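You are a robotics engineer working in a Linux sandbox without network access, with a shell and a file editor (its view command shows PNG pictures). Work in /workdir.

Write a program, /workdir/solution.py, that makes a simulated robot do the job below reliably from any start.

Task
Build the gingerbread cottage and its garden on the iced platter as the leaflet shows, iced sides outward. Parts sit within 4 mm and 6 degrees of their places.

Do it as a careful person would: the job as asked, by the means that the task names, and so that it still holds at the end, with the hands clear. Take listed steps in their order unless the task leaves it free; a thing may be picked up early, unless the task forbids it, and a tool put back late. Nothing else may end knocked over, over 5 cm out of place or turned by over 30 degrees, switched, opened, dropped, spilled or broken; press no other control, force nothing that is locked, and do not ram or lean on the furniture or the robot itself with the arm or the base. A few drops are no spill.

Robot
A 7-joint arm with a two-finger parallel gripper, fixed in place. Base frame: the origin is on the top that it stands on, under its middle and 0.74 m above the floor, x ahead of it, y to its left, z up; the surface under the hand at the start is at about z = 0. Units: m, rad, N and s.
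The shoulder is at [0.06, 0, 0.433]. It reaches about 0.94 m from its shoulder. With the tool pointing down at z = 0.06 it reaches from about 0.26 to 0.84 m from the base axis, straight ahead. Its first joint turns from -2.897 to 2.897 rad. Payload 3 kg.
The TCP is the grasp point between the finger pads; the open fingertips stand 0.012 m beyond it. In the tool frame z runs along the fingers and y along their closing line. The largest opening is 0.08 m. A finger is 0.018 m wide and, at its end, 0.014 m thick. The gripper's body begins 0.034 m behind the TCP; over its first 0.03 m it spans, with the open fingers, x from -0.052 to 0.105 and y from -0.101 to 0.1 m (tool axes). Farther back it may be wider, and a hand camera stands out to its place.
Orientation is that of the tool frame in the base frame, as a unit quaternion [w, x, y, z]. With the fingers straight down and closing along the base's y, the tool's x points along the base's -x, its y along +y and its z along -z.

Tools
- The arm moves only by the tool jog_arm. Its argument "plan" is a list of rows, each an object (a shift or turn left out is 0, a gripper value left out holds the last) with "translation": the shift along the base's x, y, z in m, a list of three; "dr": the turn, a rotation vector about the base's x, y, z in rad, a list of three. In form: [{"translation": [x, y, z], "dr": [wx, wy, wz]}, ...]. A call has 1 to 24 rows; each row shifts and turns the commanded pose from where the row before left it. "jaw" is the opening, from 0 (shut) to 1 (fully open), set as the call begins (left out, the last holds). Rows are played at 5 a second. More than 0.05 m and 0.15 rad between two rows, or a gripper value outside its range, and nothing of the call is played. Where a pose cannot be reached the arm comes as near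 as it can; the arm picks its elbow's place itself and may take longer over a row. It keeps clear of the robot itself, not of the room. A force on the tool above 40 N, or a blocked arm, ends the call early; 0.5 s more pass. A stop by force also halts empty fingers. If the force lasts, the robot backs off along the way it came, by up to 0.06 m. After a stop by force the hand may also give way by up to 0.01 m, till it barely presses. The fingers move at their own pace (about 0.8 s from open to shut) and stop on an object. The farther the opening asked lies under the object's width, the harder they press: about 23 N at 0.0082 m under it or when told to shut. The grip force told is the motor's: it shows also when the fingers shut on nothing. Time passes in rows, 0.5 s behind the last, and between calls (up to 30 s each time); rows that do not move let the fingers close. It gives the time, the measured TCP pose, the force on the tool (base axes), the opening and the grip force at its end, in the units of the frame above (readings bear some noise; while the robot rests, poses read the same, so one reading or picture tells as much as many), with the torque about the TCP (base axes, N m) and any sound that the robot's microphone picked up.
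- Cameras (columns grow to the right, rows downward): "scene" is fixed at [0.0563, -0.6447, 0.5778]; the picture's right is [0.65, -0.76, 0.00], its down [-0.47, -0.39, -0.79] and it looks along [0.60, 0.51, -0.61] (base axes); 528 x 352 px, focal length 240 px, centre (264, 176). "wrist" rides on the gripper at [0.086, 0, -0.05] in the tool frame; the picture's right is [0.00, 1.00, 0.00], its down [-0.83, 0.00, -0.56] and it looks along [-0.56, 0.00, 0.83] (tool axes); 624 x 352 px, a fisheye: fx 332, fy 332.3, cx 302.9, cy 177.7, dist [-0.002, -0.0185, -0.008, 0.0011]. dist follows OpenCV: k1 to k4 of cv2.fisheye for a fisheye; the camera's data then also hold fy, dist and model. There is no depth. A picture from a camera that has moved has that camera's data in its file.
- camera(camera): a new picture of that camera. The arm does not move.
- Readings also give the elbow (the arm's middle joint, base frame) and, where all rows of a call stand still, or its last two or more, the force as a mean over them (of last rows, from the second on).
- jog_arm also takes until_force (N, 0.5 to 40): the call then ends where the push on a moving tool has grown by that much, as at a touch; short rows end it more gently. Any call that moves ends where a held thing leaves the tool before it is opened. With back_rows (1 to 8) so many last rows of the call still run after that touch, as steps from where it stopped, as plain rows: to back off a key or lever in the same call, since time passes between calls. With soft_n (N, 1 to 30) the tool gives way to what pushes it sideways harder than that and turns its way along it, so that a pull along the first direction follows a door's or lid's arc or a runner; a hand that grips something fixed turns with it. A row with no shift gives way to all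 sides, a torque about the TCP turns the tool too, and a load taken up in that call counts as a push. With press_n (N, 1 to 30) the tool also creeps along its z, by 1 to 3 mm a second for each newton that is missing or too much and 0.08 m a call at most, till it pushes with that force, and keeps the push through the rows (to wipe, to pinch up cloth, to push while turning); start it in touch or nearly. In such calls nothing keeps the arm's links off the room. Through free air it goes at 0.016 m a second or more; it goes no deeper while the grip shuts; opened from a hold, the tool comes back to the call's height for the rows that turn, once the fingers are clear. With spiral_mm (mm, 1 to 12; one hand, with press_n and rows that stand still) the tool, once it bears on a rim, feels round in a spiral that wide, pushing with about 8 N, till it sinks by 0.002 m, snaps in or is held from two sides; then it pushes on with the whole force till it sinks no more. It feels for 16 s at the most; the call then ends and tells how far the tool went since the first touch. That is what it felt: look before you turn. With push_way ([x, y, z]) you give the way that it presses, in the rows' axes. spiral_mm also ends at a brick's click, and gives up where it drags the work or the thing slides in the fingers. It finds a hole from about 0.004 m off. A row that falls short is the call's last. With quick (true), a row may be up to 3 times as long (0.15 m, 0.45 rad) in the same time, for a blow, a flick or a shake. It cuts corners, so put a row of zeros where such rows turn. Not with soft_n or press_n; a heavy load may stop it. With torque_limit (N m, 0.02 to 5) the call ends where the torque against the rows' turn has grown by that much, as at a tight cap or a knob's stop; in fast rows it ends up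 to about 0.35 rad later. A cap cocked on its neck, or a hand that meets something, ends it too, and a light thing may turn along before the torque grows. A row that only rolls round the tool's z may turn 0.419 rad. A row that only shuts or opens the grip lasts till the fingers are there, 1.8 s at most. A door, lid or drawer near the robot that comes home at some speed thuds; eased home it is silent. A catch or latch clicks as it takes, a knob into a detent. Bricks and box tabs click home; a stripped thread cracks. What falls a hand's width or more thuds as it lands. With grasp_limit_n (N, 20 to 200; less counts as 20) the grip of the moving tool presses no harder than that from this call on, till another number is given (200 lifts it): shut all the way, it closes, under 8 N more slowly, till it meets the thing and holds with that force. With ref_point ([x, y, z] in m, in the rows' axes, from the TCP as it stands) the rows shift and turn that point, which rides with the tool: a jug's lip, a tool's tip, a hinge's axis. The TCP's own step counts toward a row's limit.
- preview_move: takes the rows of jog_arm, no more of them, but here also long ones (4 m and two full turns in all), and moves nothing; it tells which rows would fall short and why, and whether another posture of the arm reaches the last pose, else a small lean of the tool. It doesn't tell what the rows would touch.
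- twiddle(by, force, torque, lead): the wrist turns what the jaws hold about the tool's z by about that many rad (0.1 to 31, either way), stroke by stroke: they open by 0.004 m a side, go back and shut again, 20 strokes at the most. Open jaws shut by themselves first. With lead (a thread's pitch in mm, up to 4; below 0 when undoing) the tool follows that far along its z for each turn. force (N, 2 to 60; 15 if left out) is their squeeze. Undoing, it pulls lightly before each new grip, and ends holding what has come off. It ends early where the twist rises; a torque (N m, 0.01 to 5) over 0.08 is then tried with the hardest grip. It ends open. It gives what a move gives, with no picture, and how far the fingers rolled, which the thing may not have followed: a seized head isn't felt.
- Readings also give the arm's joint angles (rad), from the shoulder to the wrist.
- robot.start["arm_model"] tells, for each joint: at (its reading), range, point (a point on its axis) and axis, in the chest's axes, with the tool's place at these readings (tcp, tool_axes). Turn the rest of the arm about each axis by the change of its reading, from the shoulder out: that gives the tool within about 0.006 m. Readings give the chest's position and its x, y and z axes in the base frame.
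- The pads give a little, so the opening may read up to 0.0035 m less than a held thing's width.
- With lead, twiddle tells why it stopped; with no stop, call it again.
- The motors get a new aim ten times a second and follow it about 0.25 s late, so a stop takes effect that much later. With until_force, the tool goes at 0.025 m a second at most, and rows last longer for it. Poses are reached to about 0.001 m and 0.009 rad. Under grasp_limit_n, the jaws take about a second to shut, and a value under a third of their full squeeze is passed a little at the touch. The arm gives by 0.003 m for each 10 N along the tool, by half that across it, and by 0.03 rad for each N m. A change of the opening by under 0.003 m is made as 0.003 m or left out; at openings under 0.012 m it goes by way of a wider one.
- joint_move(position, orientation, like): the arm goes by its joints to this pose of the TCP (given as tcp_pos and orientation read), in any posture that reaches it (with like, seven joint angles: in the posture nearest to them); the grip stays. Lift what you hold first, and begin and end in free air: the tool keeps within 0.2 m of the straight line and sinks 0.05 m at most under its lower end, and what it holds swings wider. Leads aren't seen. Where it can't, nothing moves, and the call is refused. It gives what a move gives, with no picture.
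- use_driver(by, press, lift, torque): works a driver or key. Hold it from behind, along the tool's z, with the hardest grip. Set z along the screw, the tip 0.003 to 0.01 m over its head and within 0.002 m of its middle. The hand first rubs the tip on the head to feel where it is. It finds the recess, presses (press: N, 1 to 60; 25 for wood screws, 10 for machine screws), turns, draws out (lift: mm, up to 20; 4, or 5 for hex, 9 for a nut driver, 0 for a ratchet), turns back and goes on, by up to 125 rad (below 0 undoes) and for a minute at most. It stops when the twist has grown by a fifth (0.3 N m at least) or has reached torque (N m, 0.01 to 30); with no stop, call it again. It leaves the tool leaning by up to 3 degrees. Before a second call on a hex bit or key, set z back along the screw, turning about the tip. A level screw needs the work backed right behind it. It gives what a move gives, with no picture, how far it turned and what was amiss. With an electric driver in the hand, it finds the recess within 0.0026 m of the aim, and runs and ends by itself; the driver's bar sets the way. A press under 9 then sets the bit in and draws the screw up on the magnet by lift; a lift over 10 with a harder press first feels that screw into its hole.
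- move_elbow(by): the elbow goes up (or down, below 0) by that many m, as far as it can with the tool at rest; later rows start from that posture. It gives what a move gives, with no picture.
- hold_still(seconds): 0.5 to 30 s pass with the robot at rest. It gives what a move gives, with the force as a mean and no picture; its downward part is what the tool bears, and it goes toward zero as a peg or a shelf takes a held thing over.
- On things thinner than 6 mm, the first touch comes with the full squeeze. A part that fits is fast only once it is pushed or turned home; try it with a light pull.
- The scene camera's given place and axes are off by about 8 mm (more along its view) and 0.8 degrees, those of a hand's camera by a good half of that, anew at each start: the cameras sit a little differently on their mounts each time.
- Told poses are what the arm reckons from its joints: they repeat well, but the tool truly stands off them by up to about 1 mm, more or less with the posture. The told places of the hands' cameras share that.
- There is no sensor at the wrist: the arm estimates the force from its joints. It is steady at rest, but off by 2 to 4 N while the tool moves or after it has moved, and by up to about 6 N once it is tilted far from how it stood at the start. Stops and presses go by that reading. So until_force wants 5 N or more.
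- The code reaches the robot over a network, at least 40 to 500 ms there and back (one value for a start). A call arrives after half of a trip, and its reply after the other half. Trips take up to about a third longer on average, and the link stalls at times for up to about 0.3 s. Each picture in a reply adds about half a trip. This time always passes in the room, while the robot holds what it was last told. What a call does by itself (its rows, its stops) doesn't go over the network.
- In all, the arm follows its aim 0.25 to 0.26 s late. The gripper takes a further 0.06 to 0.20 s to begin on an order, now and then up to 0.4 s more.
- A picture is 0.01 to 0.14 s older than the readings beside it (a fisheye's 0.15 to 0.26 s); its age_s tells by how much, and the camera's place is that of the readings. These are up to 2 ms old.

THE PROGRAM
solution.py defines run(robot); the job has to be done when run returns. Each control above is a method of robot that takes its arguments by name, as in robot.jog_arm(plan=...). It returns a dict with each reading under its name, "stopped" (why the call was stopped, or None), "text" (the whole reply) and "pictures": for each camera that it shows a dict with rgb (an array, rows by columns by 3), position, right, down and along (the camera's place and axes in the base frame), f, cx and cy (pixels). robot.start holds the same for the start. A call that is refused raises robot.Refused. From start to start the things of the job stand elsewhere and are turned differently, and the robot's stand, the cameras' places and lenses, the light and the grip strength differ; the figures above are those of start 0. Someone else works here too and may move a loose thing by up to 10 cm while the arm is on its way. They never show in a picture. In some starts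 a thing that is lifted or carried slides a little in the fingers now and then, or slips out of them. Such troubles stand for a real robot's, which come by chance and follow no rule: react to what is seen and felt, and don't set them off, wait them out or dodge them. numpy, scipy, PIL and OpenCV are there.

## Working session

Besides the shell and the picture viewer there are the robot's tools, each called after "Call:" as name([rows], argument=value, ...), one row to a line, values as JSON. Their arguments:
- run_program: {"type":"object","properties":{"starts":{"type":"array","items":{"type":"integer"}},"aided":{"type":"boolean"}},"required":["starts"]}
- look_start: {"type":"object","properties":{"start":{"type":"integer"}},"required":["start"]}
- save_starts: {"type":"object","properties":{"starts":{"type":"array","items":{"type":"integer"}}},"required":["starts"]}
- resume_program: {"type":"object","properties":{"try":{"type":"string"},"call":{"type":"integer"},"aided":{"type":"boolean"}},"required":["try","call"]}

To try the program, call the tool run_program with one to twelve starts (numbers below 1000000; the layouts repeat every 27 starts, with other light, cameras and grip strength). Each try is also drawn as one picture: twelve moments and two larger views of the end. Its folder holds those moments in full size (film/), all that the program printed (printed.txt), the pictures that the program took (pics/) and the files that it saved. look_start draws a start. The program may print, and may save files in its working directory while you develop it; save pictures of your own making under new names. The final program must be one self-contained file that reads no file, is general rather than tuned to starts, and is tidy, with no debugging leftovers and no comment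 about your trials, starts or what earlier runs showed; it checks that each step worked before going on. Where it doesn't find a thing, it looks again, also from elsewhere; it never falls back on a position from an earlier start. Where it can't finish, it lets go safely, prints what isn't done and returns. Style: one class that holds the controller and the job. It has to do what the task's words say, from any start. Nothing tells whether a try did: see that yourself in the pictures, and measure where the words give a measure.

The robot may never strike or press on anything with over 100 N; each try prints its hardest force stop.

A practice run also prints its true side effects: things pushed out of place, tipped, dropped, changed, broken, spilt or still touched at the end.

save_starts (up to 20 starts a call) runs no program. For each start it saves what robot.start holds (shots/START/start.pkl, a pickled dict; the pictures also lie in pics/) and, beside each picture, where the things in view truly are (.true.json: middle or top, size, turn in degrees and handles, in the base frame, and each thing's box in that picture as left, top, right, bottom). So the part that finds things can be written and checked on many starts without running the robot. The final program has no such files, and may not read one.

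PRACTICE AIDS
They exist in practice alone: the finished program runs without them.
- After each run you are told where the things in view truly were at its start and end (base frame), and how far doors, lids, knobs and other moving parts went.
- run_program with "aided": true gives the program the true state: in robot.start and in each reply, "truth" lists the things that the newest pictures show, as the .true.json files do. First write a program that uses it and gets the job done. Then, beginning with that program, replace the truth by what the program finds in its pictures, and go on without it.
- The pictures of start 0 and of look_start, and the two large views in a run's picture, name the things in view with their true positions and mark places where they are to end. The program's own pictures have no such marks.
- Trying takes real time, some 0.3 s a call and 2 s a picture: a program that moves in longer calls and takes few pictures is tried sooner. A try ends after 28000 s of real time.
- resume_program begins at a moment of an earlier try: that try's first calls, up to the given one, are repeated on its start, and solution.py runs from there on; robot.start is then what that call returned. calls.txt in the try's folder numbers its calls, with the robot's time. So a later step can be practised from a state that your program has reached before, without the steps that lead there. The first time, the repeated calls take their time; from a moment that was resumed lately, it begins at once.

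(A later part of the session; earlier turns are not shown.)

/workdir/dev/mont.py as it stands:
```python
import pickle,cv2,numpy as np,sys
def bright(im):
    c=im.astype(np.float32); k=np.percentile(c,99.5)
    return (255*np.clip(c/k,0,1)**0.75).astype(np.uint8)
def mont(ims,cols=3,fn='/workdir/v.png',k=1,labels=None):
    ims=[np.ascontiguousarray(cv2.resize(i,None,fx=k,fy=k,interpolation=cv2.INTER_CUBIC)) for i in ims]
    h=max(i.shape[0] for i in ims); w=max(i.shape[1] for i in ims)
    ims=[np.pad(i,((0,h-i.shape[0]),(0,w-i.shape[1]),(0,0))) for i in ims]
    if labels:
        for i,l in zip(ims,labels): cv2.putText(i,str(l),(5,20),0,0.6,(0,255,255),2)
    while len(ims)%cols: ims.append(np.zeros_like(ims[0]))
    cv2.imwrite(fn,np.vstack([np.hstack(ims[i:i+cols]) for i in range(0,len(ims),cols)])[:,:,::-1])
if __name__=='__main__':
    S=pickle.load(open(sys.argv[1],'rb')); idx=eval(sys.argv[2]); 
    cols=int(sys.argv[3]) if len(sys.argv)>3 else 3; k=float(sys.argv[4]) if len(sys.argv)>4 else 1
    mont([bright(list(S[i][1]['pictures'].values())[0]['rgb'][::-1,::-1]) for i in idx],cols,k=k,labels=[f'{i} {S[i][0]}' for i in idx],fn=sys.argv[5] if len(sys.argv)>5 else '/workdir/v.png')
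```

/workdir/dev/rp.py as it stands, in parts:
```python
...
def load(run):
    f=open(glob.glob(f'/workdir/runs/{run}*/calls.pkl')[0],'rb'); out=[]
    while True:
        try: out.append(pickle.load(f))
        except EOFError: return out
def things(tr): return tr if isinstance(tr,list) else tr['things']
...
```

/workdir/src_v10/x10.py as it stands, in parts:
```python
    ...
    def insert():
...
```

```bash
cd /workdir; cat src/a_head.py; cat src/c_kit.py
```

```text
"""Builds the gingerbread cottage and its garden on the iced platter.

Lengths are in mm, poses are 4 x 4 matrices in the base frame.  Every part is a union of
convex solids; the same model serves to find it in the hand camera's pictures, to keep the
hand clear of it and to check where it sits.  A part's frame has its origin in the middle of
its foot, x out of its iced face, y along its foot and z up.  The platter's frame has its
origin on the table under its middle, x toward the garden front and y along its long side.
"""
from collections import Counter
from contextlib import suppress
from functools import lru_cache
from itertools import chain, combinations, islice, product

import cv2
import numpy as np
from scipy import ndimage
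from scipy.optimize import least_squares
from scipy.spatial import ConvexHull
from scipy.spatial.transform import Rotation

inv = np.linalg.inv
norm = np.linalg.norm
FACE, UP = np.array([1.0, 0.0, 0.0]), np.array([0.0, 0.0, 1.0])


class Record:
    """A bundle of named values."""

    def __init__(self, **values):
        self.__dict__.update(values)


def frame(x=0, y=0, z=0, yaw=0, pitch=0, roll=0):
    pose = np.eye(4)
    pose[:3, :3] = Rotation.from_euler("ZYX", [yaw, pitch, roll], degrees=True).as_matrix()
    pose[:3, 3] = x, y, z
    return pose


def carry_points(pose, points):
    return np.asarray(points) @ pose[:3, :3].T + pose[:3, 3]


def shifted(pose, shift):
    return frame(*shift) @ pose


def twist(step, about=(0, 0, 0)):
    """The motion by step (a shift and a rotation vector) about a point."""
    pose = np.eye(4)
    pose[:3, :3] = cv2.Rodrigues(np.array(step[3:], float))[0]
    pose[:3, 3] = step[:3] + np.asarray(about) - pose[:3, :3] @ about
    return pose


def turn_between(start, end):
    return Rotation.from_matrix(end[:3, :3] @ start[:3, :3].T).as_rotvec()


def motion(start, end):
    return np.r_[(end - start)[:3, 3], turn_between(start, end)]


def gap(first, second, at=(0, 0, 0)):
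    """Distance (mm, at a point of the body) and angle (degrees) between two poses."""
    return (norm(carry_points(first, at) - carry_points(second, at)),
            np.degrees(norm(turn_between(first, second))))


def unit(vectors):
    return vectors / np.maximum(norm(vectors, axis=-1, keepdims=True), 1e-9)


# ---------------------------------------------------------------- shapes

DOUGH, ICING, GREEN, YELLOW, PINK, WOOD, WALNUT, BOARD, OTHER, PALE = range(10)


def solid(corners, colour, step=2.5):
    """A convex solid: its planes, and points along its edges with the two faces that meet there."""
    hull = ConvexHull(corners)
    edges = []
    for i, neighbours in enumerate(hull.neighbors):
        for k, j in enumerate(neighbours):
            first, second = hull.equations[i, :3], hull.equations[j, :3]
            if i < j and first @ second < 0.9999:
                a, b = hull.points[np.delete(hull.simplices[i], k)]
                count = int(np.ceil(norm(b - a) / step))
                edges += [(a + (b - a) * (n + 0.5) / count, unit(b - a), first, second) for n in range(count)]
    centre = (hull.min_bound + hull.max_bound) / 2
    return Record(planes=np.unique(hull.equations.round(5), axis=0), edges=np.array(edges), colour=colour,
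                  corners=hull.points[hull.vertices], low=hull.min_bound, high=hull.max_bound,
                  centre=centre, radius=norm(hull.points - centre, axis=1).max())


def box(xs, ys, zs, colour, step=4):
    return solid(list(product(xs, ys, zs)), colour, step)


def slab(outline, colour=DOUGH, half=4.0, bevel=0.8):
    """A convex piece of a plate with bevelled edges, from its outline in (y, z)."""
    outline = np.array(outline, float)
    outline = outline[ConvexHull(outline).vertices]
    along = unit(np.roll(outline, -1, 0) - outline)
    after = along[:, ::-1] * [-1, 1]
    before = np.roll(after, 1, 0)
    inset = outline + bevel * (before + after) / (1 + (before * after).sum(1, keepdims=True))
    return solid([(side * x, y, z) for side in (-1, 1) for x, ring in ((half - bevel, outline), (half, inset))
                  for y, z in ring], colour)


def turned(profile, colour, at=(0, 0, 0), sides=16):
    """A solid of revolution about z, from (radius, z) pairs."""
    angles = np.arange(sides) * 2 * np.pi / sides
    return solid([(r * np.cos(a) + at[0], r * np.sin(a) + at[1], z + at[2]) for r, z in profile for a in angles], colour)


def mirrored(*outlines):
    return [slab([(side * y, z) for y, z in outline]) for outline in outlines for side in (-1, 1)]


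def rectangle(y0, y1, z0, z1):
    return [(y0, z0), (y1, z0), (y1, z1), (y0, z1)]


def depth_inside(solids, points):
    """How deep points lie in a union of solids (below zero: about how far outside)."""
    return np.max([-(points @ s.planes[:, :3].T + s.planes[:, 3]).max(-1) for s in solids], axis=0)


def shape(solids):
    """A union of solids; an edge that several of them share counts once."""
    bare = [s.edges[depth_inside(solids[:k], s.edges[:, 0]) < -0.05] if k else s.edges for k, s in enumerate(solids)]
    colours = np.concatenate([np.full(len(edges), s.colour) for s, edges in zip(solids, bare)])
    corners = np.concatenate([s.corners for s in solids])
    low, high = corners.min(0), corners.max(0)
    cloud = np.concatenate([corners] + [s.edges[:, 0] for s in solids])
    cloud = cloud[np.unique(np.round(cloud / 2), axis=0, return_index=True)[1]]
    return Record(solids=solids, edges=np.concatenate(bare), colours=colours, corners=corners, cloud=cloud, low=low, high=high,
                  centre=(low + high) / 2, radius=norm(high - low) / 2)


def clearance(movers, obstacles, enough):
    """The least distance between two lists of bodies, up to enough."""
    for mover, obstacle in product(movers, obstacles):
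        apart = norm(centre_of(mover) - centre_of(obstacle)) - mover.shape.radius - obstacle.shape.radius
        for one, other in ((mover, obstacle), (obstacle, mover)) if apart < enough else ():
            points = carry_points(inv(other.pose) @ one.pose, one.shape.cloud)
            points = points[((points > other.shape.low - enough) & (points < other.shape.high + enough)).all(1)]
            if len(points):
                low, high = points.min(0) - max(enough, 0), points.max(0) + max(enough, 0)
                near = [s for s in other.shape.solids if (s.high > low).all() and (s.low < high).all()]
                enough = min(enough, -depth_inside(near, points).max()) if near else enough
    return enough


def centre_of(body):
    return carry_points(body.pose, body.shape.centre)


def gable(door):
    middle = [slab([(-35.3, 45), (35.3, 45), (35.3, 82.7), (0, 118), (-35.3, 82.7)])]
    sides = mirrored([(44.7, 0), (62, 0), (62, 56), (44.7, 73.3)], [(60, 51), (70.3, 61.3), (65, 66.6), (54.7, 56.3)])
    if door:
        return shape(middle + sides + mirrored(rectangle(13, 62, 0, 32), rectangle(13, 35.3, 0, 60),
                                               [(13, 34), (20, 34), (20, 50), (2, 50), (2, 45)]))
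    return shape(middle + sides + [slab(rectangle(-62, 62, 0, 32)), slab(rectangle(-35.3, 35.3, 0, 60))])


def wall():
    return shape([slab(rectangle(-58, 58, 34, 66)), slab(rectangle(-33.3, 33.3, 0, 66))] + mirrored(rectangle(42.7, 58, 0, 66)))


def tree(forked):
    crown = [(28 * np.cos(a), 60 + 28 * np.sin(a)) for a in np.radians(np.linspace(-80.3, 80.3, 13))]
    sides = mirrored(crown[:-1] + [(7, 87), (4.7, 85)], rectangle(4.7, 12, 0, 45), [(4.7, 0), (22, 0), (22, 10), (12, 20), (4.7, 20)])
    bridge = rectangle(-12, 12, 0, 43) if forked else [(-12, 45), (12, 45), (12, 84), (4.7, 87.6), (-4.7, 87.6), (-12, 84)]
    return shape(sides + [slab(bridge)])


def fence():
    pickets = [slab([(y - 7.5, 0), (y + 7.5, 0), (y + 7.5, 29.5), (y, 38.5), (y - 7.5, 29.5)]) for y in (-22.5, -7.5, 7.5, 22.5)]
    return shape(pickets + [slab(rectangle(-30, 30, 0, 29.5))])


HEAD = 55.0  # from a lollipop's tip to the middle of its head
RIM, PLAY = 12.0, 0.7  # how high its hole holds it, and how much wider that is than its stick


def lollipop(colour):
    head = [(13 * np.sin(a), HEAD + 13 * np.cos(a)) for a in np.radians(np.arange(0, 360, 45))]
    return shape([slab(head, colour, half=3.3), turned([(1.3, 0), (2.5, 3), (2.5, 45)], ICING)])


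def candy_stick():
    angles = np.radians(np.arange(0, 360, 15))
    return shape([solid([(6 * np.sin(a), y, 6 + 6 * np.cos(a)) for y in (-60, 60) for a in angles], ICING)])


def rails(half):
    return shape([solid([(side * x, y, z) for y in (-half, half) for x, z in ((4.7, 0), (4.7, 10), (12.7, 10), (12.7, 0))],
                        WOOD) for side in (-1, 1)])


SOCKETS = [(-63, -45, 66.2), (13, -45, 66.2), (-40, 100, 26.1), (73, -95, 34.2), (73, 5, 34.2)]
GUMDROPS = [(60, 75), (40, 118)]
BOARD_TOP, PLATTER_TOP = 12.0, 24.0
BEADS = np.array([(x + dx, y + end * (half - dy), 26.8) for x, y, half in SOCKETS for end in (-1, 1)
                  for dx, dy in [(side * 8.1, 6.5 + 4.3 * k) for side in (-1, 1) for k in range(3)]
                  + [(5.1 * k, 0) for k in (-1, 0, 1)]])


@lru_cache(maxsize=None)
def platter():
    bead = [(3.65 * np.cos(a), 5.6 * np.sin(a)) for a in np.radians([-30, 0, 25, 50, 75])]
    return shape([box((-95, 95), (-140, 140), (BOARD_TOP, PLATTER_TOP), WALNUT)]
                 + [turned(bead, ICING, at, 10) for at in BEADS]
                 + [turned([(11, 24), (11, 38)], GREEN, (x, y, 0), 24) for x, y in GUMDROPS])


FINGERTIP = 12.0  # how far the fingers reach beyond the TCP


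@lru_cache(maxsize=None)
def fingers(opening):
    return shape([solid([(x * wide, side * (opening / 2 + y), z) for x in (-1, 1)
                         for wide, thick, z in ((9, 14, FINGERTIP), (11, 24, -34)) for y in (0, thick)], OTHER)
                  for side in (-1, 1)])


PALM = shape([box(xs, (-half, half), zs, OTHER, 8) for xs, half, zs in (
    ((-26, 26), 101, (-64, -34)), ((-33, 33), 101, (-110, -64)), ((-52, 105), 13, (-64, -34)),
    ((60, 105), 35, (-90, -34)), ((-55, 70), 50, (-270, -64)))])
ARM_LINK = shape([turned([(40, -55), (70, -20), (70, 20), (40, 55)], OTHER, sides=6)])
LEAFLET_ROOM = shape([solid([(x, y, z) for y in (-300, 350) for x, z in ((-150, 0), (-284, 268), (-420, 268), (-420, 0))],
                            OTHER, 15)])


# ---------------------------------------------------------------- the kit and the leaflet's steps

def grip(at, along, closing, width, cost=0.0):
    """A way to hold a part: the tool's pose in the part's frame, the width between the pads, and how poor a way it is."""
    pose = frame(*at)
    pose[:3, :3] = np.array([np.cross(closing, along), closing, along]).T
    return Record(pose=pose, width=width, by_faces=abs(closing[0]) > 0.9, cost=cost)


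def in_plane(degrees):
    """The direction in a part's plane that leans so far from straight down."""
    return np.array([0, np.sin(np.radians(degrees)), -np.cos(np.radians(degrees))])


def kind(body_shape, spots, count=1, thick=8, span=72, colour=DOUGH, two_faced=True, rack=None, rolls=(0,)):
    """A kind of part.  spots are the (y, z, lean of the fingers) at which its faces are best taken;
    span is the widest grip across its rim; rolls are the turns in its own plane at which it stands in a rack."""
    grips = [grip((0, mirror * y, z), in_plane(mirror * lean), (side, 0, 0), thick)
             for y, z, lean in spots for mirror in ((1, -1) if y or lean else (1,)) for side in (1, -1)]
    return Record(shape=body_shape, grips=grips, count=count, thick=thick, span=span, colour=colour,
                  two_faced=two_faced, rack=rack, rolls=rolls)


GABLE_SPOTS = [(0, 92, 0), (0, 98, 20), (-10, 90, 40), (-25, 70, 65)]
TREE_SPOTS = [(-16, 64, 0), (-16, 72, 0), (-16, 72, 15), (-16, 72, 30), (-16, 68, 50)]
LOLLIPOP_SPOTS = [(0, 57, lean) for lean in (0, 15, 25, 35, 50)]
LONG_RACK, SHORT_RACK = rails(56), rails(26)
HOLDER = shape([turned([(10, 0), (10, 16)], WOOD)])
KINDS = {
    "door gable": kind(gable(True), GABLE_SPOTS, two_faced=False, rack=LONG_RACK, rolls=(0, 97.7, -97.7, 141.7, -141.7)),
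    "heart gable": kind(gable(False), GABLE_SPOTS, two_faced=False, rack=LONG_RACK, rolls=(0, 97.7, -97.7, 141.7, -141.7)),
    "wall": kind(wall(), [(0, 45, 0), (0, 58.5, 0), (0, 60, 0), (0, 60, 20), (-50, 55, 45), (-50, 50, 65)],
                 2, two_faced=False, rack=LONG_RACK, rolls=(0, 90, -90, 180)),
    "roof": kind(shape([slab(rectangle(-60, 60, 0, 81))]),
                 [(0, 58, 0), (0, 66, 0), (0, 73, 0), (0, 73, 20), (-59, 55, 42), (-59, 55, 55), (-59, 45, 70)],
                 2, two_faced=False, rack=LONG_RACK, rolls=(0, 90, -90, 180)),
    "candy stick": kind(candy_stick(), [(0, 13.5, 0), (0, 14.5, 15), (0, 15.5, 30)], thick=12, span=0, colour=ICING),
    "forked tree": kind(tree(True), TREE_SPOTS, rack=SHORT_RACK, rolls=(0, 95.7, -95.7)),
    "arched tree": kind(tree(False), TREE_SPOTS, rack=SHORT_RACK, rolls=(0, 95.7, -95.7)),
    "fence": kind(fence(), [(0, 25, 0), (-8, 30, 15), (-22, 33, 28), (-20, 29, 40), (-20, 27, 50), (-20, 27, 60)],
                  2, rack=SHORT_RACK, rolls=(0, 90, -90, 180)),
    "yellow lollipop": kind(lollipop(YELLOW), LOLLIPOP_SPOTS, thick=6.6, span=30, colour=YELLOW, rack=HOLDER),
    "pink lollipop": kind(lollipop(PINK), LOLLIPOP_SPOTS, thick=6.6, span=30, colour=PINK, rack=HOLDER),
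}
LOOK_ALIKES = [{"door gable", "heart gable"}, {"forked tree", "arched tree"}]


def face_grips(sort, toward, outline):
    """Grips on a part's two faces, with the fingers pointing that way in its plane."""
    across = np.cross(FACE, toward)
    ahead, aside = outline @ toward, outline @ across
    pad = np.array([a * toward + b * across for a, b in product((2, 6, 10), (-5, 0, 5))])
    for offset, bite in product(sort.shape.centre @ across + np.arange(-55, 56, 11), (20, 9, -1.5, -4)):
        line = ahead[abs(aside - offset) < 5]
        at = (line.min(initial=999) + bite) * toward + offset * across
        if (depth_inside(sort.shape.solids, at + pad) > 0).mean() > 0.6:
            cost = 1 + norm(at - sort.shape.centre) / 80 + (20 - bite) / 30
            yield from (grip(at, toward, side * FACE, sort.thick, cost) for side in (1, -1))


def rim_grips(sort, toward, outline):
    """Grips across a part's rim where the pads meet it squarely, with the fingers leaning that way from over a face."""
    across = np.cross(FACE, toward)
    ahead, aside = outline @ toward, outline @ across
    offsets = np.arange(ahead.min() + 5, ahead.max() - 5)

    def span(offset, half):
        return np.ptp(aside[abs(ahead - offset) < half])

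    runs, count = ndimage.label([20 < span(offset, 9.7) < min(sort.span, span(offset, 2) + 1) for offset in offsets])
    for run in (offsets[runs == k + 1] for k in range(count)):
        for offset in run[len(run) // 2 % 5::5]:
            strip = aside[abs(ahead - offset) < 9.7]
            at = offset * toward + (strip.min() + strip.max()) / 2 * across
            flat = min(span(offset - 5, 2), span(offset + 5, 2)) / np.ptp(strip)
            cost = 3 + norm(at - sort.shape.centre) / 40 + 4 * (1 - flat)
            for lean, out, depth in product(np.radians((0, 20, 35, 45, 55)), (FACE, -FACE), (3.2, 1.6)):
                along, forward = toward * np.sin(lean) - out * np.cos(lean), toward * np.cos(lean) + out * np.sin(lean)
                tip = at - depth * out + 9 * forward * (lean > 0)
                yield from (grip(tip - FINGERTIP * along, along, side * across, np.ptp(strip), cost + (depth < 2)) for side in (1, -1))


@lru_cache(maxsize=None)
def grips_of(name):
    """Every way to hold a kind of part, the best ones first."""
    sort = KINDS[name]
    outline = np.concatenate([sort.shape.corners] + [s.edges[:, 0] for s in sort.shape.solids])
    grips = [hold for make, lean in product((face_grips, rim_grips), range(0, 360, 15)) for hold in make(sort, in_plane(lean), outline)
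             if depth_inside(PALM.solids, carry_points(inv(hold.pose), sort.shape.cloud[::5])).max() < -3]
    return sort.grips + sorted(grips, key=lambda hold: hold.cost)


def rolled_upright(stick):
    """The pose of a round stick, rolled about its length till its z points up."""
    pose, across = np.eye(4), unit(np.cross(stick.pose[:3, 1], UP))
    pose[:3] = np.array([across, stick.pose[:3, 1], np.cross(across, stick.pose[:3, 1]), centre_of(stick)]).T
    return pose @ frame(*-stick.shape.centre)


def place(name, pose, depth, way=UP, above=(0, 0, 0)):
    """Where a part belongs.  It comes in against way, is guided for the last depth mm,
    and first lands by above (in its own axes) off its place."""
    return Record(name=name, pose=pose, depth=depth, way=np.array(way), above=np.array(above), holds={})


def roof_place(side):
    pose = frame(-25, -45 + side * 60.8, 86.8, yaw=90 * side, pitch=-45)
    return place("roof", pose, 10, pose[:3, 0], (0, 0, 3))


LEAFLET = [
    place("door gable", frame(13, -45, PLATTER_TOP), 9),
    place("heart gable", frame(-63, -45, PLATTER_TOP, yaw=180), 9),
    place("wall", frame(-25, -5, PLATTER_TOP, yaw=90), 83),
    place("wall", frame(-25, -85, PLATTER_TOP, yaw=-90), 83),
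    roof_place(-1),
    roof_place(1),
    place("candy stick", frame(-25, -45, 144, yaw=90), 8),
    place("forked tree", frame(-40, 100, PLATTER_TOP), 9),
    place("arched tree", frame(-40, 100, PLATTER_TOP, yaw=90), 88),
    place("fence", frame(73, 5, PLATTER_TOP), 9),
    place("fence", frame(73, -95, PLATTER_TOP), 9),
    place("yellow lollipop", frame(*GUMDROPS[0], PLATTER_TOP), 14),
    place("pink lollipop", frame(*GUMDROPS[1], PLATTER_TOP), 14),
]
```

```bash
cd /workdir; cat src/e_dev.py src/e_run.py src/x0.py; cat src/c_search.py
```

```text
import pickle, time, traceback
CAP = 1500
class Proxy:
    def __init__(s, r):
        s.r = r; s.start = r.start; s.Refused = r.Refused; s.n = 0; s.t = 0; s.t0 = time.time(); s.truth = {}; s.last = r.start
        if 'wrist' not in s.start['pictures']: s.start = dict(s.start, pictures=r.camera(camera='wrist')['pictures'])
        s.f = open('log.txt', 'w'); s.calls = open('calls.pkl', 'wb'); s.b = None; pickle.dump(('start', {}, s.start), s.calls)
    def log(s, *a):
        print(f'[{s.n} {s.t:.0f}]', *a, file=s.f, flush=True)
    def __getattr__(s, name):
        def call(**k):
            s.n += 1
            if s.n > CAP or time.time() - s.t0 > 4500: raise SystemExit('cap')
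            try: r = getattr(s.r, name)(**k)
            except s.r.Refused as e:
                s.log('REFUSED', name, str(e)[:200]); pickle.dump((name, k, str(e)), s.calls); raise
            pickle.dump((name, k, r), s.calls); s.calls.flush(); s.t = r.get('t', s.t); s.last = r
            if r['stopped'] or 'heard' in r['text']: s.log('STOP', name, (r['stopped'] or '')[:130], r.get('wrist_force'), [l for l in r['text'].split('\n') if 'heard' in l])
            return r
        return call
def six(M): return np.round(np.r_[M[:3, 3], np.degrees(Rotation.from_matrix(M[:3, :3]).as_rotvec())], 1)
class Dev(CottageBuilder):
    def rel(s, M): return six(inv(s.platter.pose) @ M)
    def true(s, part):
        tr = s.robot.last.get('truth')
        if not tr: return ''
        tr = tr if isinstance(tr, list) else tr['things']
        c = [t for t in tr if all(w in t['name'] for w in part.name.split())]
        if not c: return ''
        t = min(c, key=lambda t: norm(np.array(t['centre']) * 1000 - centre_of(part)))
        return f"true {np.round(carry_points(inv(s.platter.pose), np.array(t['centre']) * 1000))} y{t['yaw']} t{t['tilt']}"
    def calibrate(s):
        r = super().calibrate(); s.robot.log('cal', len(r), six(s.mount), six(s.platter.pose), s.board_colour.round(), s.offset.round(1)); return r
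    def recognise(s, views, upright):
        t = time.time(); r = super().recognise(views, upright)
        for p in r: s.robot.log(' found', p.name, s.rel(p.pose), p.matched, round(p.share, 2), s.true(p))
        s.robot.log('recognise', len(views), upright, round(time.time() - t, 1)); return r
    def plan(s, part, goals):
        t = time.time()
        try: h, g = super().plan(part, goals)
        except Stuck as e: s.robot.log('NOPLAN', part.name, round(time.time() - t, 1)); raise
        s.robot.log('plan', part.name, 'grip', np.round(h.pose[:3, 3]), np.round(h.pose[:3, 2], 2), h.pose[:3, 1], 'goal', s.rel(g.pose), round(time.time() - t, 1)); return h, g
    def locate(s, part, views):
        P = part.pose
        try: super().locate(part, views)
        finally: s.robot.log(' meas', part.name, s.rel(part.pose), 'd', six(inv(P) @ part.pose), part.matched, round(part.share, 2), 'arm', np.round((s.tool - s.told)[:3, 3], 1), s.true(part))
    def swing_to(s, goal, joints):
        if s.held: s.robot.log(' SWING with part')
        return super().swing_to(goal, joints)
    def pick(s, part, hold):
        super().pick(part, hold)
        if s.robot.last['gripper_force'] > 23 or not hold.by_faces: s.robot.log(' GRIPF', s.robot.last['gripper_force'], s.opening, s.true(part))
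    def put_back(s, part):
        s.robot.log('PUTBACK', part.name); super().put_back(part)
    def find_again(s, part):
        s.robot.log('LOST', part.name); super().find_again(part)
    def settle(s, p, goal):
        s.robot.log(' release', s.rel(s.tool @ p.in_hand), 'arm', np.round((s.tool - s.told)[:3, 3], 1), s.platter.matched, round(s.platter.share, 2), s.true(p))
        super().settle(p, goal)
    def track_platter(s, views):
        P = s.platter.pose; super().track_platter(views)
        if P is not s.platter.pose: s.robot.log('PLATTER MOVED', six(inv(P) @ s.platter.pose))
    def review(s, views):
        was = [bool(p.place) for p in s.parts]; super().review(views)
        s.robot.log('REVIEW', ' '.join(f"{p.name[:4]}:{getattr(p, 'share', 0):.2f}/{getattr(p, 'expected', 0)}" + ('' if p.found else '!LOST') + ('!OFF' if w and not p.place else '') for p, w in zip(s.parts, was)))
        s.robot.hold_still(seconds=0.5)
    def advance(s, target):
        try: super().advance(target)
        except (Stuck, Dropped) as e: s.robot.log('TROUBLE', repr(e)); raise
def run(robot):
    np.set_printoptions(suppress=True, linewidth=200); t = time.time(); P = Proxy(robot); b = Dev(P)
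    try: b.build()
    except BaseException: P.log(traceback.format_exc()); print('EXC')
    P.log('end', round(time.time() - t))


def run(robot):
    CottageBuilder(robot).build()

RACK=[('door gable',-5,-285),('heart gable',-85,-285),('wall',0,250),('wall',80,250),('roof',80,-285),('roof',160,-285),('candy stick',165,0),('forked tree',-85,210),('arched tree',-85,315),('fence',160,210),('fence',160,315),('yellow lollipop',0,360),('pink lollipop',80,360)]
def nominal(b):
    W=b.platter.pose
    b.parts=[Record(name=m,shape=KINDS[m].shape,pose=W@frame(x,y,21 if 'stick' in m else 12),found=True,place=None,gripped=0,views=[],missed=[]) for m,x,y in RACK]
    for p in b.parts: p.home=p.pose
    b.racks=[Record(shape=KINDS[p.name].rack,pose=p.pose.copy(),name=p.name) for p in b.parts if KINDS[p.name].rack]
def tr(P,name):
    t=P.last['truth']; t=t if isinstance(t,list) else t['things']; c=[x for x in t if all(w in x['name'] for w in name.split())]
    return c[0] if c else {'tilt':-1}


# ---------------------------------------------------------------- searching

def spot_platter(view):
    """The platter's rough pose from the pattern of its icing beads, and how well that fits."""
    cell, count, half = 4.0, 150, 42
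    white = np.float32(view.rgb.min(-1)) + 2
    white = ramp(cv2.GaussianBlur(white, (0, 0), 1) / cv2.GaussianBlur(white, (0, 0), 10), 1.2, 2).astype(np.float32)
    steps = np.arange(-count, count + 1) * cell
    xs, ys = np.meshgrid(steps + view.pose[0, 3], steps + view.pose[1, 3], indexing="ij")
    pixels = project(view, np.stack([xs, ys, np.full_like(xs, 29)], -1))
    top_view = cv2.GaussianBlur((read(white, pixels) * in_picture(view, pixels)).astype(np.float32), (0, 0), 1)
    best = (-1, None)
    for yaw in range(0, 360, 2):
        pattern = np.zeros((2 * half + 1, 2 * half + 1), np.float32)
        np.add.at(pattern, tuple((np.round(carry_points(frame(yaw=yaw), BEADS)[:, :2] / cell).astype(int) + half).T), 1)
        pattern = cv2.GaussianBlur(pattern, (0, 0), 1.2)
        score = cv2.matchTemplate(top_view, pattern, cv2.TM_CCOEFF_NORMED)
        score *= cv2.matchTemplate(top_view, pattern, cv2.TM_CCORR) > 0.1 * pattern.sum()
        i, j = np.unravel_index(score.argmax(), score.shape)
        if score[i, j] > best[0]:
            best = (score[i, j], frame(xs[i + half, j + half], ys[i + half, j + half], 0, yaw))
    return best


def sight_platter(view, guess):
    """The platter as one view shows it, fitted from a guess at its pose."""
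    seen = Record(shape=platter(), pose=guess)
    for reaches in ((14, 10, 6, 4), (6, 4, 3, 2, 2)):
        fit([view], [(seen, [8, 8, 8, 0.02, 0.02, 0.02])], [], reaches, (0, 0))
    return seen


def board_colour_in(view, platter_pose):
    beside = [(x, y, BOARD_TOP) for x in range(-80, 81, 10) for y in (-160, 160)] + [(115, y, BOARD_TOP) for y in range(-130, 131, 10)]
    pixels = project(view, carry_points(platter_pose, beside))
    return np.array([np.median(read(view.rgb[..., k], pixels[in_picture(view, pixels)])) for k in range(3)])


def colour_masks(view):
    """Which pixels may show a part of each colour."""
    red = np.log(view.tone[..., 0] / view.tone[..., 1])
    dough = view.like[DOUGH] > 0.3
    dough |= ndimage.binary_closing(dough, np.ones((9, 9))) & (view.like[BOARD] > 0.5)
    white = (view.like[PALE] > 0.4) & (view.tone[..., 2] > 0.6) & (red < 0.27)
    masks = {DOUGH: dough, ICING: white, YELLOW: view.like[YELLOW] > 0.3, PINK: view.like[PINK] > 0.3}
    return {colour: cv2.dilate(cv2.morphologyEx(mask.astype(np.uint8), cv2.MORPH_CLOSE, np.ones((5, 5))), np.ones((2, 2)))
            for colour, mask in masks.items()}


def carve(views, known, leaflet, corner, size, cell=3.0):
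    """For each colour, the cells of a box that look so from all sides and are not explained by known bodies."""
    counts = np.ceil(np.array(size) / cell).astype(int)
    points = carry_points(np.float32(corner), np.indices(counts, np.float32).reshape(3, -1).T * cell)
    colours = (DOUGH, ICING, YELLOW, PINK)
    misses, fresh = np.zeros((2, len(colours), len(points)), np.int8)
    for view in views:
        depth, owner, shown = render(view, known + [hand_in(view)])
        backed = (owner >= 0) & (render(view, [leaflet])[0] > depth)
        depth = ndimage.minimum_filter(depth, 3)
        masks = colour_masks(view)
        explained = [ndimage.binary_dilation(np.isin(shown, (colour, GREEN)) | ~backed, iterations=2) for colour in colours]
        gleam = (view.like[PALE] > 0.4) | (view.like[BOARD] > 0.5)
        gleam = (gleam & (view.tone[..., 2] > 0.8))[::2, ::2] & np.isin(shown, (BOARD, WALNUT, DOUGH))
        excused = [ndimage.binary_dilation(gleam) & (colour != ICING) for colour in colours]
        for alive in np.array_split(np.flatnonzero((misses < 2).any(0)), 16):
            pixels = project(view, points[alive])
            alive, (us, vs) = alive[in_picture(view, pixels)], np.round(pixels[in_picture(view, pixels)]).astype(int).T
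            seen = norm(points[alive] - view.pose[:3, 3], axis=1) < depth[vs // 2, us // 2] + 2
            for k, colour in enumerate(colours):
                misses[k, alive] += seen & (masks[colour][vs, us] == 0) & ~excused[k][vs // 2, us // 2]
                fresh[k, alive] += seen & (masks[colour][vs, us] > 0) & ~explained[k][vs // 2, us // 2]
    full = np.float32((misses == 0) & (fresh >= 2)) + np.float32((misses == 1) & (fresh >= 4)) / 2
    grids = [np.pad(grid.reshape(counts)[1:-2, 1:-2, 1:-2], (1, 2)) for grid in full]
    return Record(corner=corner, cell=cell, grids=dict(zip(colours, grids)))


@lru_cache(maxsize=None)
def probes(name):
    """Points in a part's middle plane: inside it, with their colours, and just outside its outline."""
    body = KINDS[name].shape
    step = 2 if len(body.solids) < 3 and KINDS[name].colour != DOUGH else 3
    points = np.array([(0, y, z) for y in np.arange(-78, 79, step) for z in np.arange(-9, 129, step)], float)
    depths = np.array([depth_inside([s], points) for s in body.solids])
    inside, outside = np.flatnonzero(depths.max(0) > 1.5), np.flatnonzero((depths.max(0) < -2.5) & (depths.max(0) > -7))
    outside = outside[points[outside, 2] > 10] if KINDS[name].rack else outside
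    inside, outside = (np.random.default_rng(0).permutation(some)[:110] for some in (inside, outside))
    return points[inside], np.array([s.colour for s in body.solids])[depths.argmax(0)[inside]], points[outside]


def seek(name, hull, upright, rng, tried=()):
    """The pose in which a part fills the carved cells best, other than the tried ones: a random search that narrows down."""
    inside, colours, outside = probes(name)
    main, centre = KINDS[name].colour, KINDS[name].shape.centre
    grids = {colour: ndimage.uniform_filter(hull.grids[colour], 2, origin=-1) for colour in np.unique(colours)}
    cells = np.argwhere(hull.grids[main] == 1) * hull.cell
    if not len(cells):
        return 0, None

    def filled(colour, points):
        index = (points / hull.cell).astype(int)
        return grids[colour][tuple(np.clip(index[..., k], 0, grids[colour].shape[k] - 1) for k in range(3))].mean(1)

    def rate(turns, places):
        at = lambda points: np.einsum("nij,pj->npi", turns, points - centre, optimize=True) + places[:, None]
        score = np.mean([filled(c, at(inside[colours == c])) for c in grids], axis=0) - filled(main, at(outside))
        for pose in (inv(hull.corner) @ pose for pose in tried):
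            alike = (abs(turns[:, :, 0] @ pose[:3, 0]) > 0.95) & (turns[:, :, 2] @ pose[:3, 2] > 0.95)
            score[alike & (norm(places - carry_points(pose, centre), axis=1) < 20)] = -1
        return score

    count, free = 20000, not upright
    angles = np.c_[rng.uniform(0, 360, count), rng.choice([0, 90, -90, 45, -45], count) + rng.normal(0, 15, count),
                   rng.choice([0, 0, 0, 45, -45, 90, -90, 180], count)]
    turns = Rotation.from_euler("ZYX", angles * (1, free, free), degrees=True)
    places = cells[rng.integers(len(cells), size=count)] - turns.apply(rng.choice(inside[colours == main], count) - centre)
    in_rack = upright and KINDS[name].rack is not None
    if in_rack:
        places[:, 2] = centre[2] + BOARD_TOP
    for spread in np.geomspace(6, 0.7, 12):
        scores = np.concatenate([rate(turns[i:i + 2000].as_matrix(), places[i:i + 2000]) for i in range(0, len(places), 2000)])
        order = np.argsort(-scores)
        distinct = order[np.sort(np.unique(np.round(places[order] / (4 * spread)), axis=0, return_index=True)[1])]
        parents = np.repeat(distinct[:50], 40)
        noise = rng.normal(0, spread, (len(parents), 6)) * [1, 1, not in_rack, free, free, 1]
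        noise[::40] = 0
        turns = Rotation.from_rotvec(noise[:, 3:] / KINDS[name].shape.radius) * turns[parents]
        places = places[parents] + noise[:, :3]
    pose = frame(*places[0])
    pose[:3, :3] = turns[0].as_matrix()
    return scores.max(), hull.corner @ pose @ frame(*-centre)


def erase(hull, body, margin):
    for grid in hull.grids.values():
        cells = np.argwhere(grid > 0)
        near = depth_inside(body.shape.solids, carry_points(inv(body.pose) @ hull.corner, cells * hull.cell)) > -margin
        grid[tuple(cells[near].T)] = 0


def iced_side(part, views, bodies):
    """+1 or -1: which face of a part shows the thin white lines."""
    inside = np.array(list(product([0], np.arange(-55, 56, 2.0), np.arange(14, 112, 2.0))))
    inside = inside[depth_inside(part.shape.solids, inside) > 3.5]
    samples = {1: [], -1: []}
    for view, side in product(views, samples):
        sight = carry_points(part.pose, inside + [4.5 * side, 0, 0]) - view.pose[:3, 3]
        pixels = project(view, view.pose[:3, 3] + sight)
        clear = cast(view.pose[:3, 3], unit(sight), bodies + [hand_in(view)])[0] > norm(sight, axis=1)
        clear &= in_picture(view, pixels) & (unit(sight) @ part.pose[:3, 0] * side < -0.2)
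        blue = view.tone[..., 2]
        samples[side] += list(read(blue / cv2.morphologyEx(blue, cv2.MORPH_OPEN, np.ones((7, 7))), pixels[clear]) > 2.2)
    white = {side: (np.sum(found) + 0.03 * 100) / (len(found) + 100) for side, found in samples.items()}
    return 1 if white[1] >= white[-1] else -1
```

```bash
cd /workdir; for d in runs/047*; do echo $d; grep -h "TRIAL\|TROUBLE" $d/log.txt | cut -c1-200; done; cat dev/t80.py; cat dev/t81.py
```

```text
runs/047_start308
[74 127] TRIAL 0.8 1.0 0.3 [10, 10, 10, 10] [-0.1 -0.  -0.3] [-0.2 -0.1] 3 0 | from [ 0.5 -7.7] -1 to [-0.3 -8.5] -1 
[86 147] TRIAL 0.8 1.0 0.3 [10, 10, 10, 10] [ 0.2  0.1 -0.2] [ 0.  -0.1] 2 1 | from [-0.3 -8.5] -1 to [ 1.9 -8.2] -3 
[99 167] TRIAL 0.0 1.0 0.3 [10, 3, 12, 12] [-0.4 -0.6  0.1] [-0.5 -0.5] 3 1 | from [ 1.9 -8.2] -3 to [-9.2 -4.6] -4 
[112 188] TRIAL 0.0 1.0 0.3 [12, 3, 12, 12] [-0.5 -0.5  0.2] [-0.4 -0. ] 3 2 | from [-9.2 -4.6] -4 to [-9.5 -2.7] -5 
[125 208] TRIAL 0.8 1.0 1.0 [12, 12, 12, 12] [ 0.1 -0.4 -0. ] [-0.  -0.3] 2 0 | from [-9.5 -2.7] -5 to [-8.8 -5. ] -7 
[138 229] TRIAL 1.6 1.0 0.3 [12, 2, 0, 0] [ 0.9 -0.1 -0.1] [ 0.5 -0. ] 3 2 | from [-8.8 -5. ] -7 to [1.  0.3] -8 OK
[167 276] TRIAL 0.8 1.8 1.0 [13, 1, 0, 0] [-0.2 -0.8 -0. ] [-0.5 -0.2] 4 0 | from [9.2 5.3] -7 to [-1.1 -0.7] -8 OK
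[196 329] TRIAL 0.8 1.8 0.3 [11, 1, 3, 13] [-0.5 -0.3 -0.1] [-0.8 -0.6] 4 3 | from [-0.7  8.6] -11 to [11.  -0.1] -9 
[211 363] TRIAL 1.6 1.8 0.3 [14, 2, 13, 13] [-0.4  0.3 -0.8] [-0.6 -0.8] 5 3 | from [11.  -0.1] -9 to [ 9.2 -5.5] -11 
[224 383] TRIAL 1.6 1.8 1.0 [13, 2, 1, 1] [ 0.2 -0.  -0.3] [-0.3 -0.4] 2 2 | from [ 9.2 -5.5] -11 to [-0.2  0.5] -13 OK
[254 431] TRIAL 1.6 1.0 1.0 [12, 2, 1, 0] [0.1 0.  0.1] [-0.5 -0.4] 0 0 | from [9.4 5. ] -5 to [-0.9 -0.5] -6 OK
[286 478] TRIAL 0.8 1.0 0.3 [10, 8, 13, 13] [ 0.2 -0.2 -0.2] [ 0.1 -0. ] -1 0 | from [1.7 8.4] -8 to [ 9.5 -4.7] -9 
[301 501] TRIAL 1.6 1.0 1.0 [13, 0, 13, 13] [-0.5 -0.4  0.2] [-0.1 -0. ] 1 0 | from [ 9.5 -4.7] -9 to [10.  -4.3] -13 
[314 520] TRIAL 0.0 1.0 1.0 [13, 3, 13, 13] [ 0.2 -0.4  0.1] [0.2 0.6] 2 1 | from [10.  -4.3] -13 to [ 9.8 -4.6] -13 
[327 541] TRIAL 0.0 1.0 0.3 [13, 2, 14, 14] [-0.2 -0.1 -0.3] [ 0.7 -0.3] 0 0 | from [ 9.8 -4.6] -13 to [11.  -0.8] -9 
[340 561] TRIAL 0.8 1.0 1.0 [13, 13, 13, 13] [-0.4  0.  -0.1] [-0.4  0. ] 1 0 | from [11.  -0.8] -9 to [11.  -0.5] -8 
[353 581] TRIAL 1.6 1.0 1.0 [14, 6, 14, 14] [-0.3 -0.1  0.2] [ 0.1 -0.6] 1 0 | from [11.  -0.5] -8 to [11.  -0.7] -9 
[366 601] TRIAL 1.6 1.0 1.0 [13, 1, 2, 2] [-0.3  0.5 -0. ] [-0.5  0.3] 2 1 | from [11.  -0.7] -9 to [-2.5  0.7] -11 OK
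runs/047_start319
[64 119] TRIAL 0.8 1.0 1.0 [14, 1, 2, 2] [ 0.  -0.2  0.4] [ 0.  -0.2] 1 0 | from [-10.7   4.5] 1 to [ 2.2 -2.4] 1 OK
[92 168] TRIAL 1.6 1.8 0.3 [10, 2, 15, 15] [-0.4 -0.1  0.4] [0.3 0.3] 2 4 | from [ 0.9 -7.5] 2 to [12.4 -1.2] 2 
[105 188] TRIAL 1.6 1.0 1.0 [16, 4, 16, 16] [-0.2  0.1  0.4] [-0.2 -0.1] 0 1 | from [12.4 -1.2] 2 to [12.2  2.6] 9 
[118 209] TRIAL 1.6 1.8 1.0 [16, 3, 16, 16] [-0.3 -0.7 -0.3] [-0.3 -0.4] 5 4 | from [12.2  2.6] 9 to [12.4  1.5] 5 
[131 228] TRIAL 0.8 1.0 1.0 [16, 4, 16, 16] [ 0.  -0.3 -0.3] [ 0.  -0.4] 3 3 | from [12.4  1.5] 5 to [12.3  0.8] 4 
[144 248] TRIAL 0.0 1.8 1.0 [16, 4, 15, 15] [-0.4  0.  -0.1] [-0.4 -0.2] 5 3 | from [12.3  0.8] 4 to [12.   2.5] 4 
[157 270] TRIAL 0.8 1.8 0.3 [16, 3, 15, 15] [-0.6 -0.3 -0.7] [-0.3 -0.5] 4 4 | from [12.   2.5] 4 to [10.9 -2.5] 5 
[170 289] TRIAL 0.8 1.0 1.0 [14, 3, 15, 15] [ 0.7 -0.1  0.1] [0.1 0.2] 0 0 | from [10.9 -2.5] 5 to [10.7 -3.1] 4 
[183 310] TRIAL 1.6 1.0 0.3 [14, 0, 16, 16] [-0.2  0.1  0.2] [-0.2 -0.1] 2 0 | from [10.7 -3.1] 4 to [13.4  1.3] 4 
[196 331] TRIAL 0.0 1.0 0.3 [16, 4, 16, 16] [0.4 0.5 0.4] [0.3 0.5] 3 -1 | from [13.4  1.3] 4 to [12.6  1.4] 4 
[209 352] TRIAL 0.8 1.8 1.0 [16, 3, 15, 15] [-0.5 -0.1 -0.5] [-0.1  0.6] 5 2 | from [12.6  1.4] 4 to [10.8  5.4] 6 
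[222 372] TRIAL 0.8 1.8 1.0 [16, 3, 15, 15] [-0.6  0.1 -0.8] [-0.3 -0.4] 5 4 | from [10.8  5.4] 6 to [11.2  4.4] 5 
[235 393] TRIAL 0.8 1.0 0.3 [15, 3, 16, 16] [-0.4  0.3 -0.2] [-0.3  0.1] 2 2 | from [11.2  4.4] 5 to [12.4  1.5] 4 
[248 413] TRIAL 0.8 1.0 1.0 [16, 6, 16, 16] [-0.6 -0.1 -0.3] [-0.1 -0.3] 2 1 | from [12.4  1.5] 4 to [12.2  1.9] 4 
[260 434] TRIAL 1.6 1.8 0.3 [15, 4, 15, 15] [ 0.1 -0.  -0.1] [-0.3 -0. ] 4 2 | from [12.2  1.9] 4 to [10.8 -2.9] 4 
[272 454] TRIAL 0.8 1.8 1.0 [15, 6, 16, 16] [0.3 0.1 0.1] [-0.4 -0.3] 6 2 | from [10.8 -2.9] 4 to [12.3  1.6] 5 
[284 474] TRIAL 0.8 1.8 1.0 [15, 3, 15, 15] [-0.1  0.1  0.1] [-0.2 -0.5] 2 3 | from [12.3  1.6] 5 to [11.1 -2.3] 3 
[297 494] TRIAL 0.0 1.0 0.3 [15, 3, 15, 15] [-0.1 -0.7  0.3] [-0.1 -0.7] 2 2 | from [11.1 -2.3] 3 to [11.7  3.4] 4 
[310 515] TRIAL 1.6 1.8 1.0 [16, 4, 16, 16] [-0.6  0.5 -0.4] [ 0.1 -0.4] 6 4 | from [11.7  3.4] 4 to [12.4  0.9] 4 
[323 535] TRIAL 0.0 1.8 1.0 [16, 3, 12, 16] [-0.3  1.1 -0.5] [ 0.4 -0.8] 5 1 | from [12.4  0.9] 4 to [12.3  1.4] 4 
[336 555] TRIAL 0.0 1.8 1.0 [16, 4, 15, 15] [-0.2  0.3  0.2] [-0.6  0.3] 5 2 | from [12.3  1.4] 4 to [11.6  3.6] 4 
[349 576] TRIAL 0.8 1.0 1.0 [15, 4, 15, 16] [ 0.  -0.1  0.2] [ 0.3 -1. ] 2 2 | from [11.6  3.6] 4 to [12.4  1.2] 4 
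[362 596] TRIAL 0.0 1.8 1.0 [17, 4, 15, 15] [-0.2 -0.8 -0.2] [-0.9  0.4] 5 3 | from [12.4  1.2] 4 to [11.9 -0. ] 4 
from rp import *
import sys,re
run=sys.argv[1]; a=int(sys.argv[2]); b=int(sys.argv[3]); name=sys.argv[4]
C=load(run); W=WOF(run)
for i in range(a,min(b,len(C))):
    n,k,r=C[i]
    if isinstance(r,str) or 'tcp_pos' not in r: continue
    T=inv(W)@tool_of(r); c=[t for t in things(r['truth']) if name in t['name']]
    t=c[0] if c else None
    p=carry_points(inv(W),np.array(t['centre'])*1000) if t else np.zeros(3)
    if norm(T[:3,3]-p)>60: continue
    print(i,r['t'],n[:3],len(k.get('plan',[])),{x:k[x] for x in k if x in('jaw','until_force','grasp_limit_n')},T[:3,3].round(1),'op',round(r['opening']*1000,1),r['gripper_force'],'|',p.round(0),t and t['tilt'],'F',r['wrist_force'],'S' if r['stopped'] else '')
from rp import *
import sys,re
for d in sorted(glob.glob('/workdir/runs/'+sys.argv[1]+'*')):
    run=d.split('/')[-1]; C=load(run); W=WOF(run); out={}
    for i,(n,k,r) in enumerate(C):
        if isinstance(r,str) or 'tcp_pos' not in r or k.get('jaw')!=0: continue
        T=tool_of(r); t=min([t for t in things(r['truth']) if not any(w in t['name'] for w in('platter','board','leaflet','rack'))],key=lambda t:norm(np.array(t['centre'])*1000-T[:3,3]))
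        j=i+1
        while j<len(C) and (isinstance(C[j][2],str) or 'jaw' not in C[j][1]): j+=1
        rs=[c[2] for c in C[i:j] if not isinstance(c[2],str) and 'opening' in c[2]]
        out.setdefault(t['name'],[]).append(f"{r['opening']*1000:.1f}>{rs[-1]['opening']*1000:.1f}@{r['gripper_force']:.0f}/{rs[-1]['t']-r['t']:.0f}s")
    print(run,'; '.join(k[:9]+' '+' '.join(v) for k,v in out.items() if len(sys.argv)>2 or 'lolli' in k))
```

```bash
cd /workdir/dev; export OMP_NUM_THREADS=1; python3 t80.py 047_start319 105 160 yellow; python3 - <<'E'
import sys; sys.path.insert(0,'/workdir/dev')
from rp import *
C=load('047_start319')
r=C[112][2]
print([t for t in things(r['truth']) if 'lolli' in t['name'] or 'gum' in t['name']])
E
```

```text
107 192.7 jog 6 {} [ 81.3  80.2 105.4] op 0.0 31.4 | [67. 76. 57.] 16 F [-0.9, 1.2, 0.2] 
108 193.8 jog 3 {} [ 81.2  79.3 103.9] op 0.0 30.9 | [67. 76. 57.] 16 F [-1.3, 1.2, 0.4] 
109 195.6 jog 6 {} [ 82.1  79.7 101.9] op 0.0 30.7 | [67. 76. 57.] 16 F [-1.6, 0.6, 5.3] 
110 199.2 jog 15 {} [ 62.4  75.4 101.4] op 0.0 30.8 | [60. 75. 56.] 3 F [0.1, 1.0, 5.4] 
111 200.2 jog 2 {} [ 62.9  75.  101.9] op 0.0 31.3 | [60. 74. 56.] 3 F [-0.9, 0.5, 5.2] 
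112 201.3 jog 2 {} [ 62.8  75.  101.8] op 0.0 30.7 | [60. 74. 56.] 3 F [-1.1, 0.5, 4.2] 
113 202.8 jog 5 {} [ 62.8  75.3 104.5] op 0.0 30.9 | [67. 75. 57.] 16 F [-1.7, 0.4, 2.1] 
120 212.6 jog 6 {} [ 81.5  77.5 104.5] op 0.0 30.9 | [67. 75. 57.] 16 F [-0.6, 1.0, 0.7] 
121 213.8 jog 3 {} [ 81.4  77.7 103.7] op 0.0 30.9 | [67. 75. 57.] 16 F [-1.2, 1.1, 0.7] 
122 215.3 jog 5 {} [ 82.   78.  102.1] op 0.0 30.9 | [67. 75. 57.] 16 F [-1.6, 0.5, 3.5] 
123 218.7 jog 14 {} [ 63.4  75.9 101.7] op 0.0 30.6 | [60. 75. 56.] 3 F [-0.7, 0.8, 4.2] 
124 219.7 jog 2 {} [ 63.7  75.5 102.4] op 0.0 31.1 | [61. 75. 57.] 4 F [-1.4, 1.7, 3.7] 
125 220.7 jog 2 {} [ 63.7  75.4 102.4] op 0.0 31.0 | [61. 75. 57.] 4 F [-1.5, 1.6, 3.6] 
126 222.0 jog 4 {} [ 63.7  75.3 104.2] op 0.0 31.2 | [67. 75. 57.] 16 F [-1.9, 1.6, 2.3] 
133 232.4 jog 6 {} [ 80.7  76.  105.8] op 0.0 31.0 | [67. 75. 57.] 16 F [0.2, 0.5, 1.5] 
134 233.6 jog 3 {} [ 80.6  76.3 104.1] op 0.0 31.2 | [67. 75. 57.] 16 F [0.1, 1.0, 1.5] 
135 235.4 jog 6 {} [ 81.2  76.3 101.9] op 0.0 31.1 | [67. 75. 57.] 16 F [-0.1, 1.1, 6.3] 
136 238.6 jog 13 {} [ 64.   75.7 102.1] op 0.0 30.8 | [61. 75. 56.] 4 F [-0.8, -1.7, 4.5] 
137 239.5 jog 2 {} [ 63.5  75.2 102.5] op 0.0 31.1 | [61. 75. 57.] 4 F [-0.8, -0.6, 3.6] 
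138 240.5 jog 2 {} [ 63.7  75.2 102.3] op 0.0 31.1 | [61. 75. 56.] 4 F [-0.6, -1.0, 4.3] 
139 242.1 jog 5 {} [ 63.7  75.  104.8] op 0.0 30.7 | [67. 76. 57.] 15 F [-1.0, 0.7, 2.1] 
146 252.5 jog 6 {} [ 80.5  79.2 104.6] op 0.0 31.0 | [67. 76. 57.] 15 F [0.5, -0.4, 2.1] 
147 253.7 jog 3 {} [ 80.5  79.2 103.7] op 0.0 31.1 | [67. 76. 57.] 15 F [0.7, -0.4, 1.8] 
148 255.5 jog 6 {} [ 81.2  79.6 102.1] op 0.0 31.6 | [67. 76. 57.] 16 F [-0.9, -0.8, 5.6] 
149 258.9 jog 14 {} [ 63.   75.1 101.3] op 0.0 31.2 | [60. 74. 56.] 4 F [0.2, 0.1, 5.7] 
150 259.8 jog 2 {} [ 62.9  75.6 101.4] op 0.0 31.1 | [60. 74. 56.] 3 F [0.3, 0.1, 5.5] 
151 260.8 jog 2 {} [ 62.9  75.6 101.4] op 0.0 31.1 | [60. 74. 56.] 3 F [0.2, 0.0, 5.4] 
152 263.9 jog 13 {} [ 63.2  75.4 104.2] op 0.0 31.4 | [66. 73. 57.] 15 F [-0.3, 0.0, 2.5] 
159 273.9 jog 6 {} [ 78.8  70.3 105.4] op 0.0 31.2 | [66. 73. 57.] 15 F [-0.8, 0.8, 2.3] 
[{'name': 'yellow flower lollipop', 'centre': [0.53, 0.309, 0.056], 'size': [0.026, 0.008, 0.068], 'yaw': 99.0, 'tilt': 3, 'foot_top_z': [0.022, 0.09]}]
```

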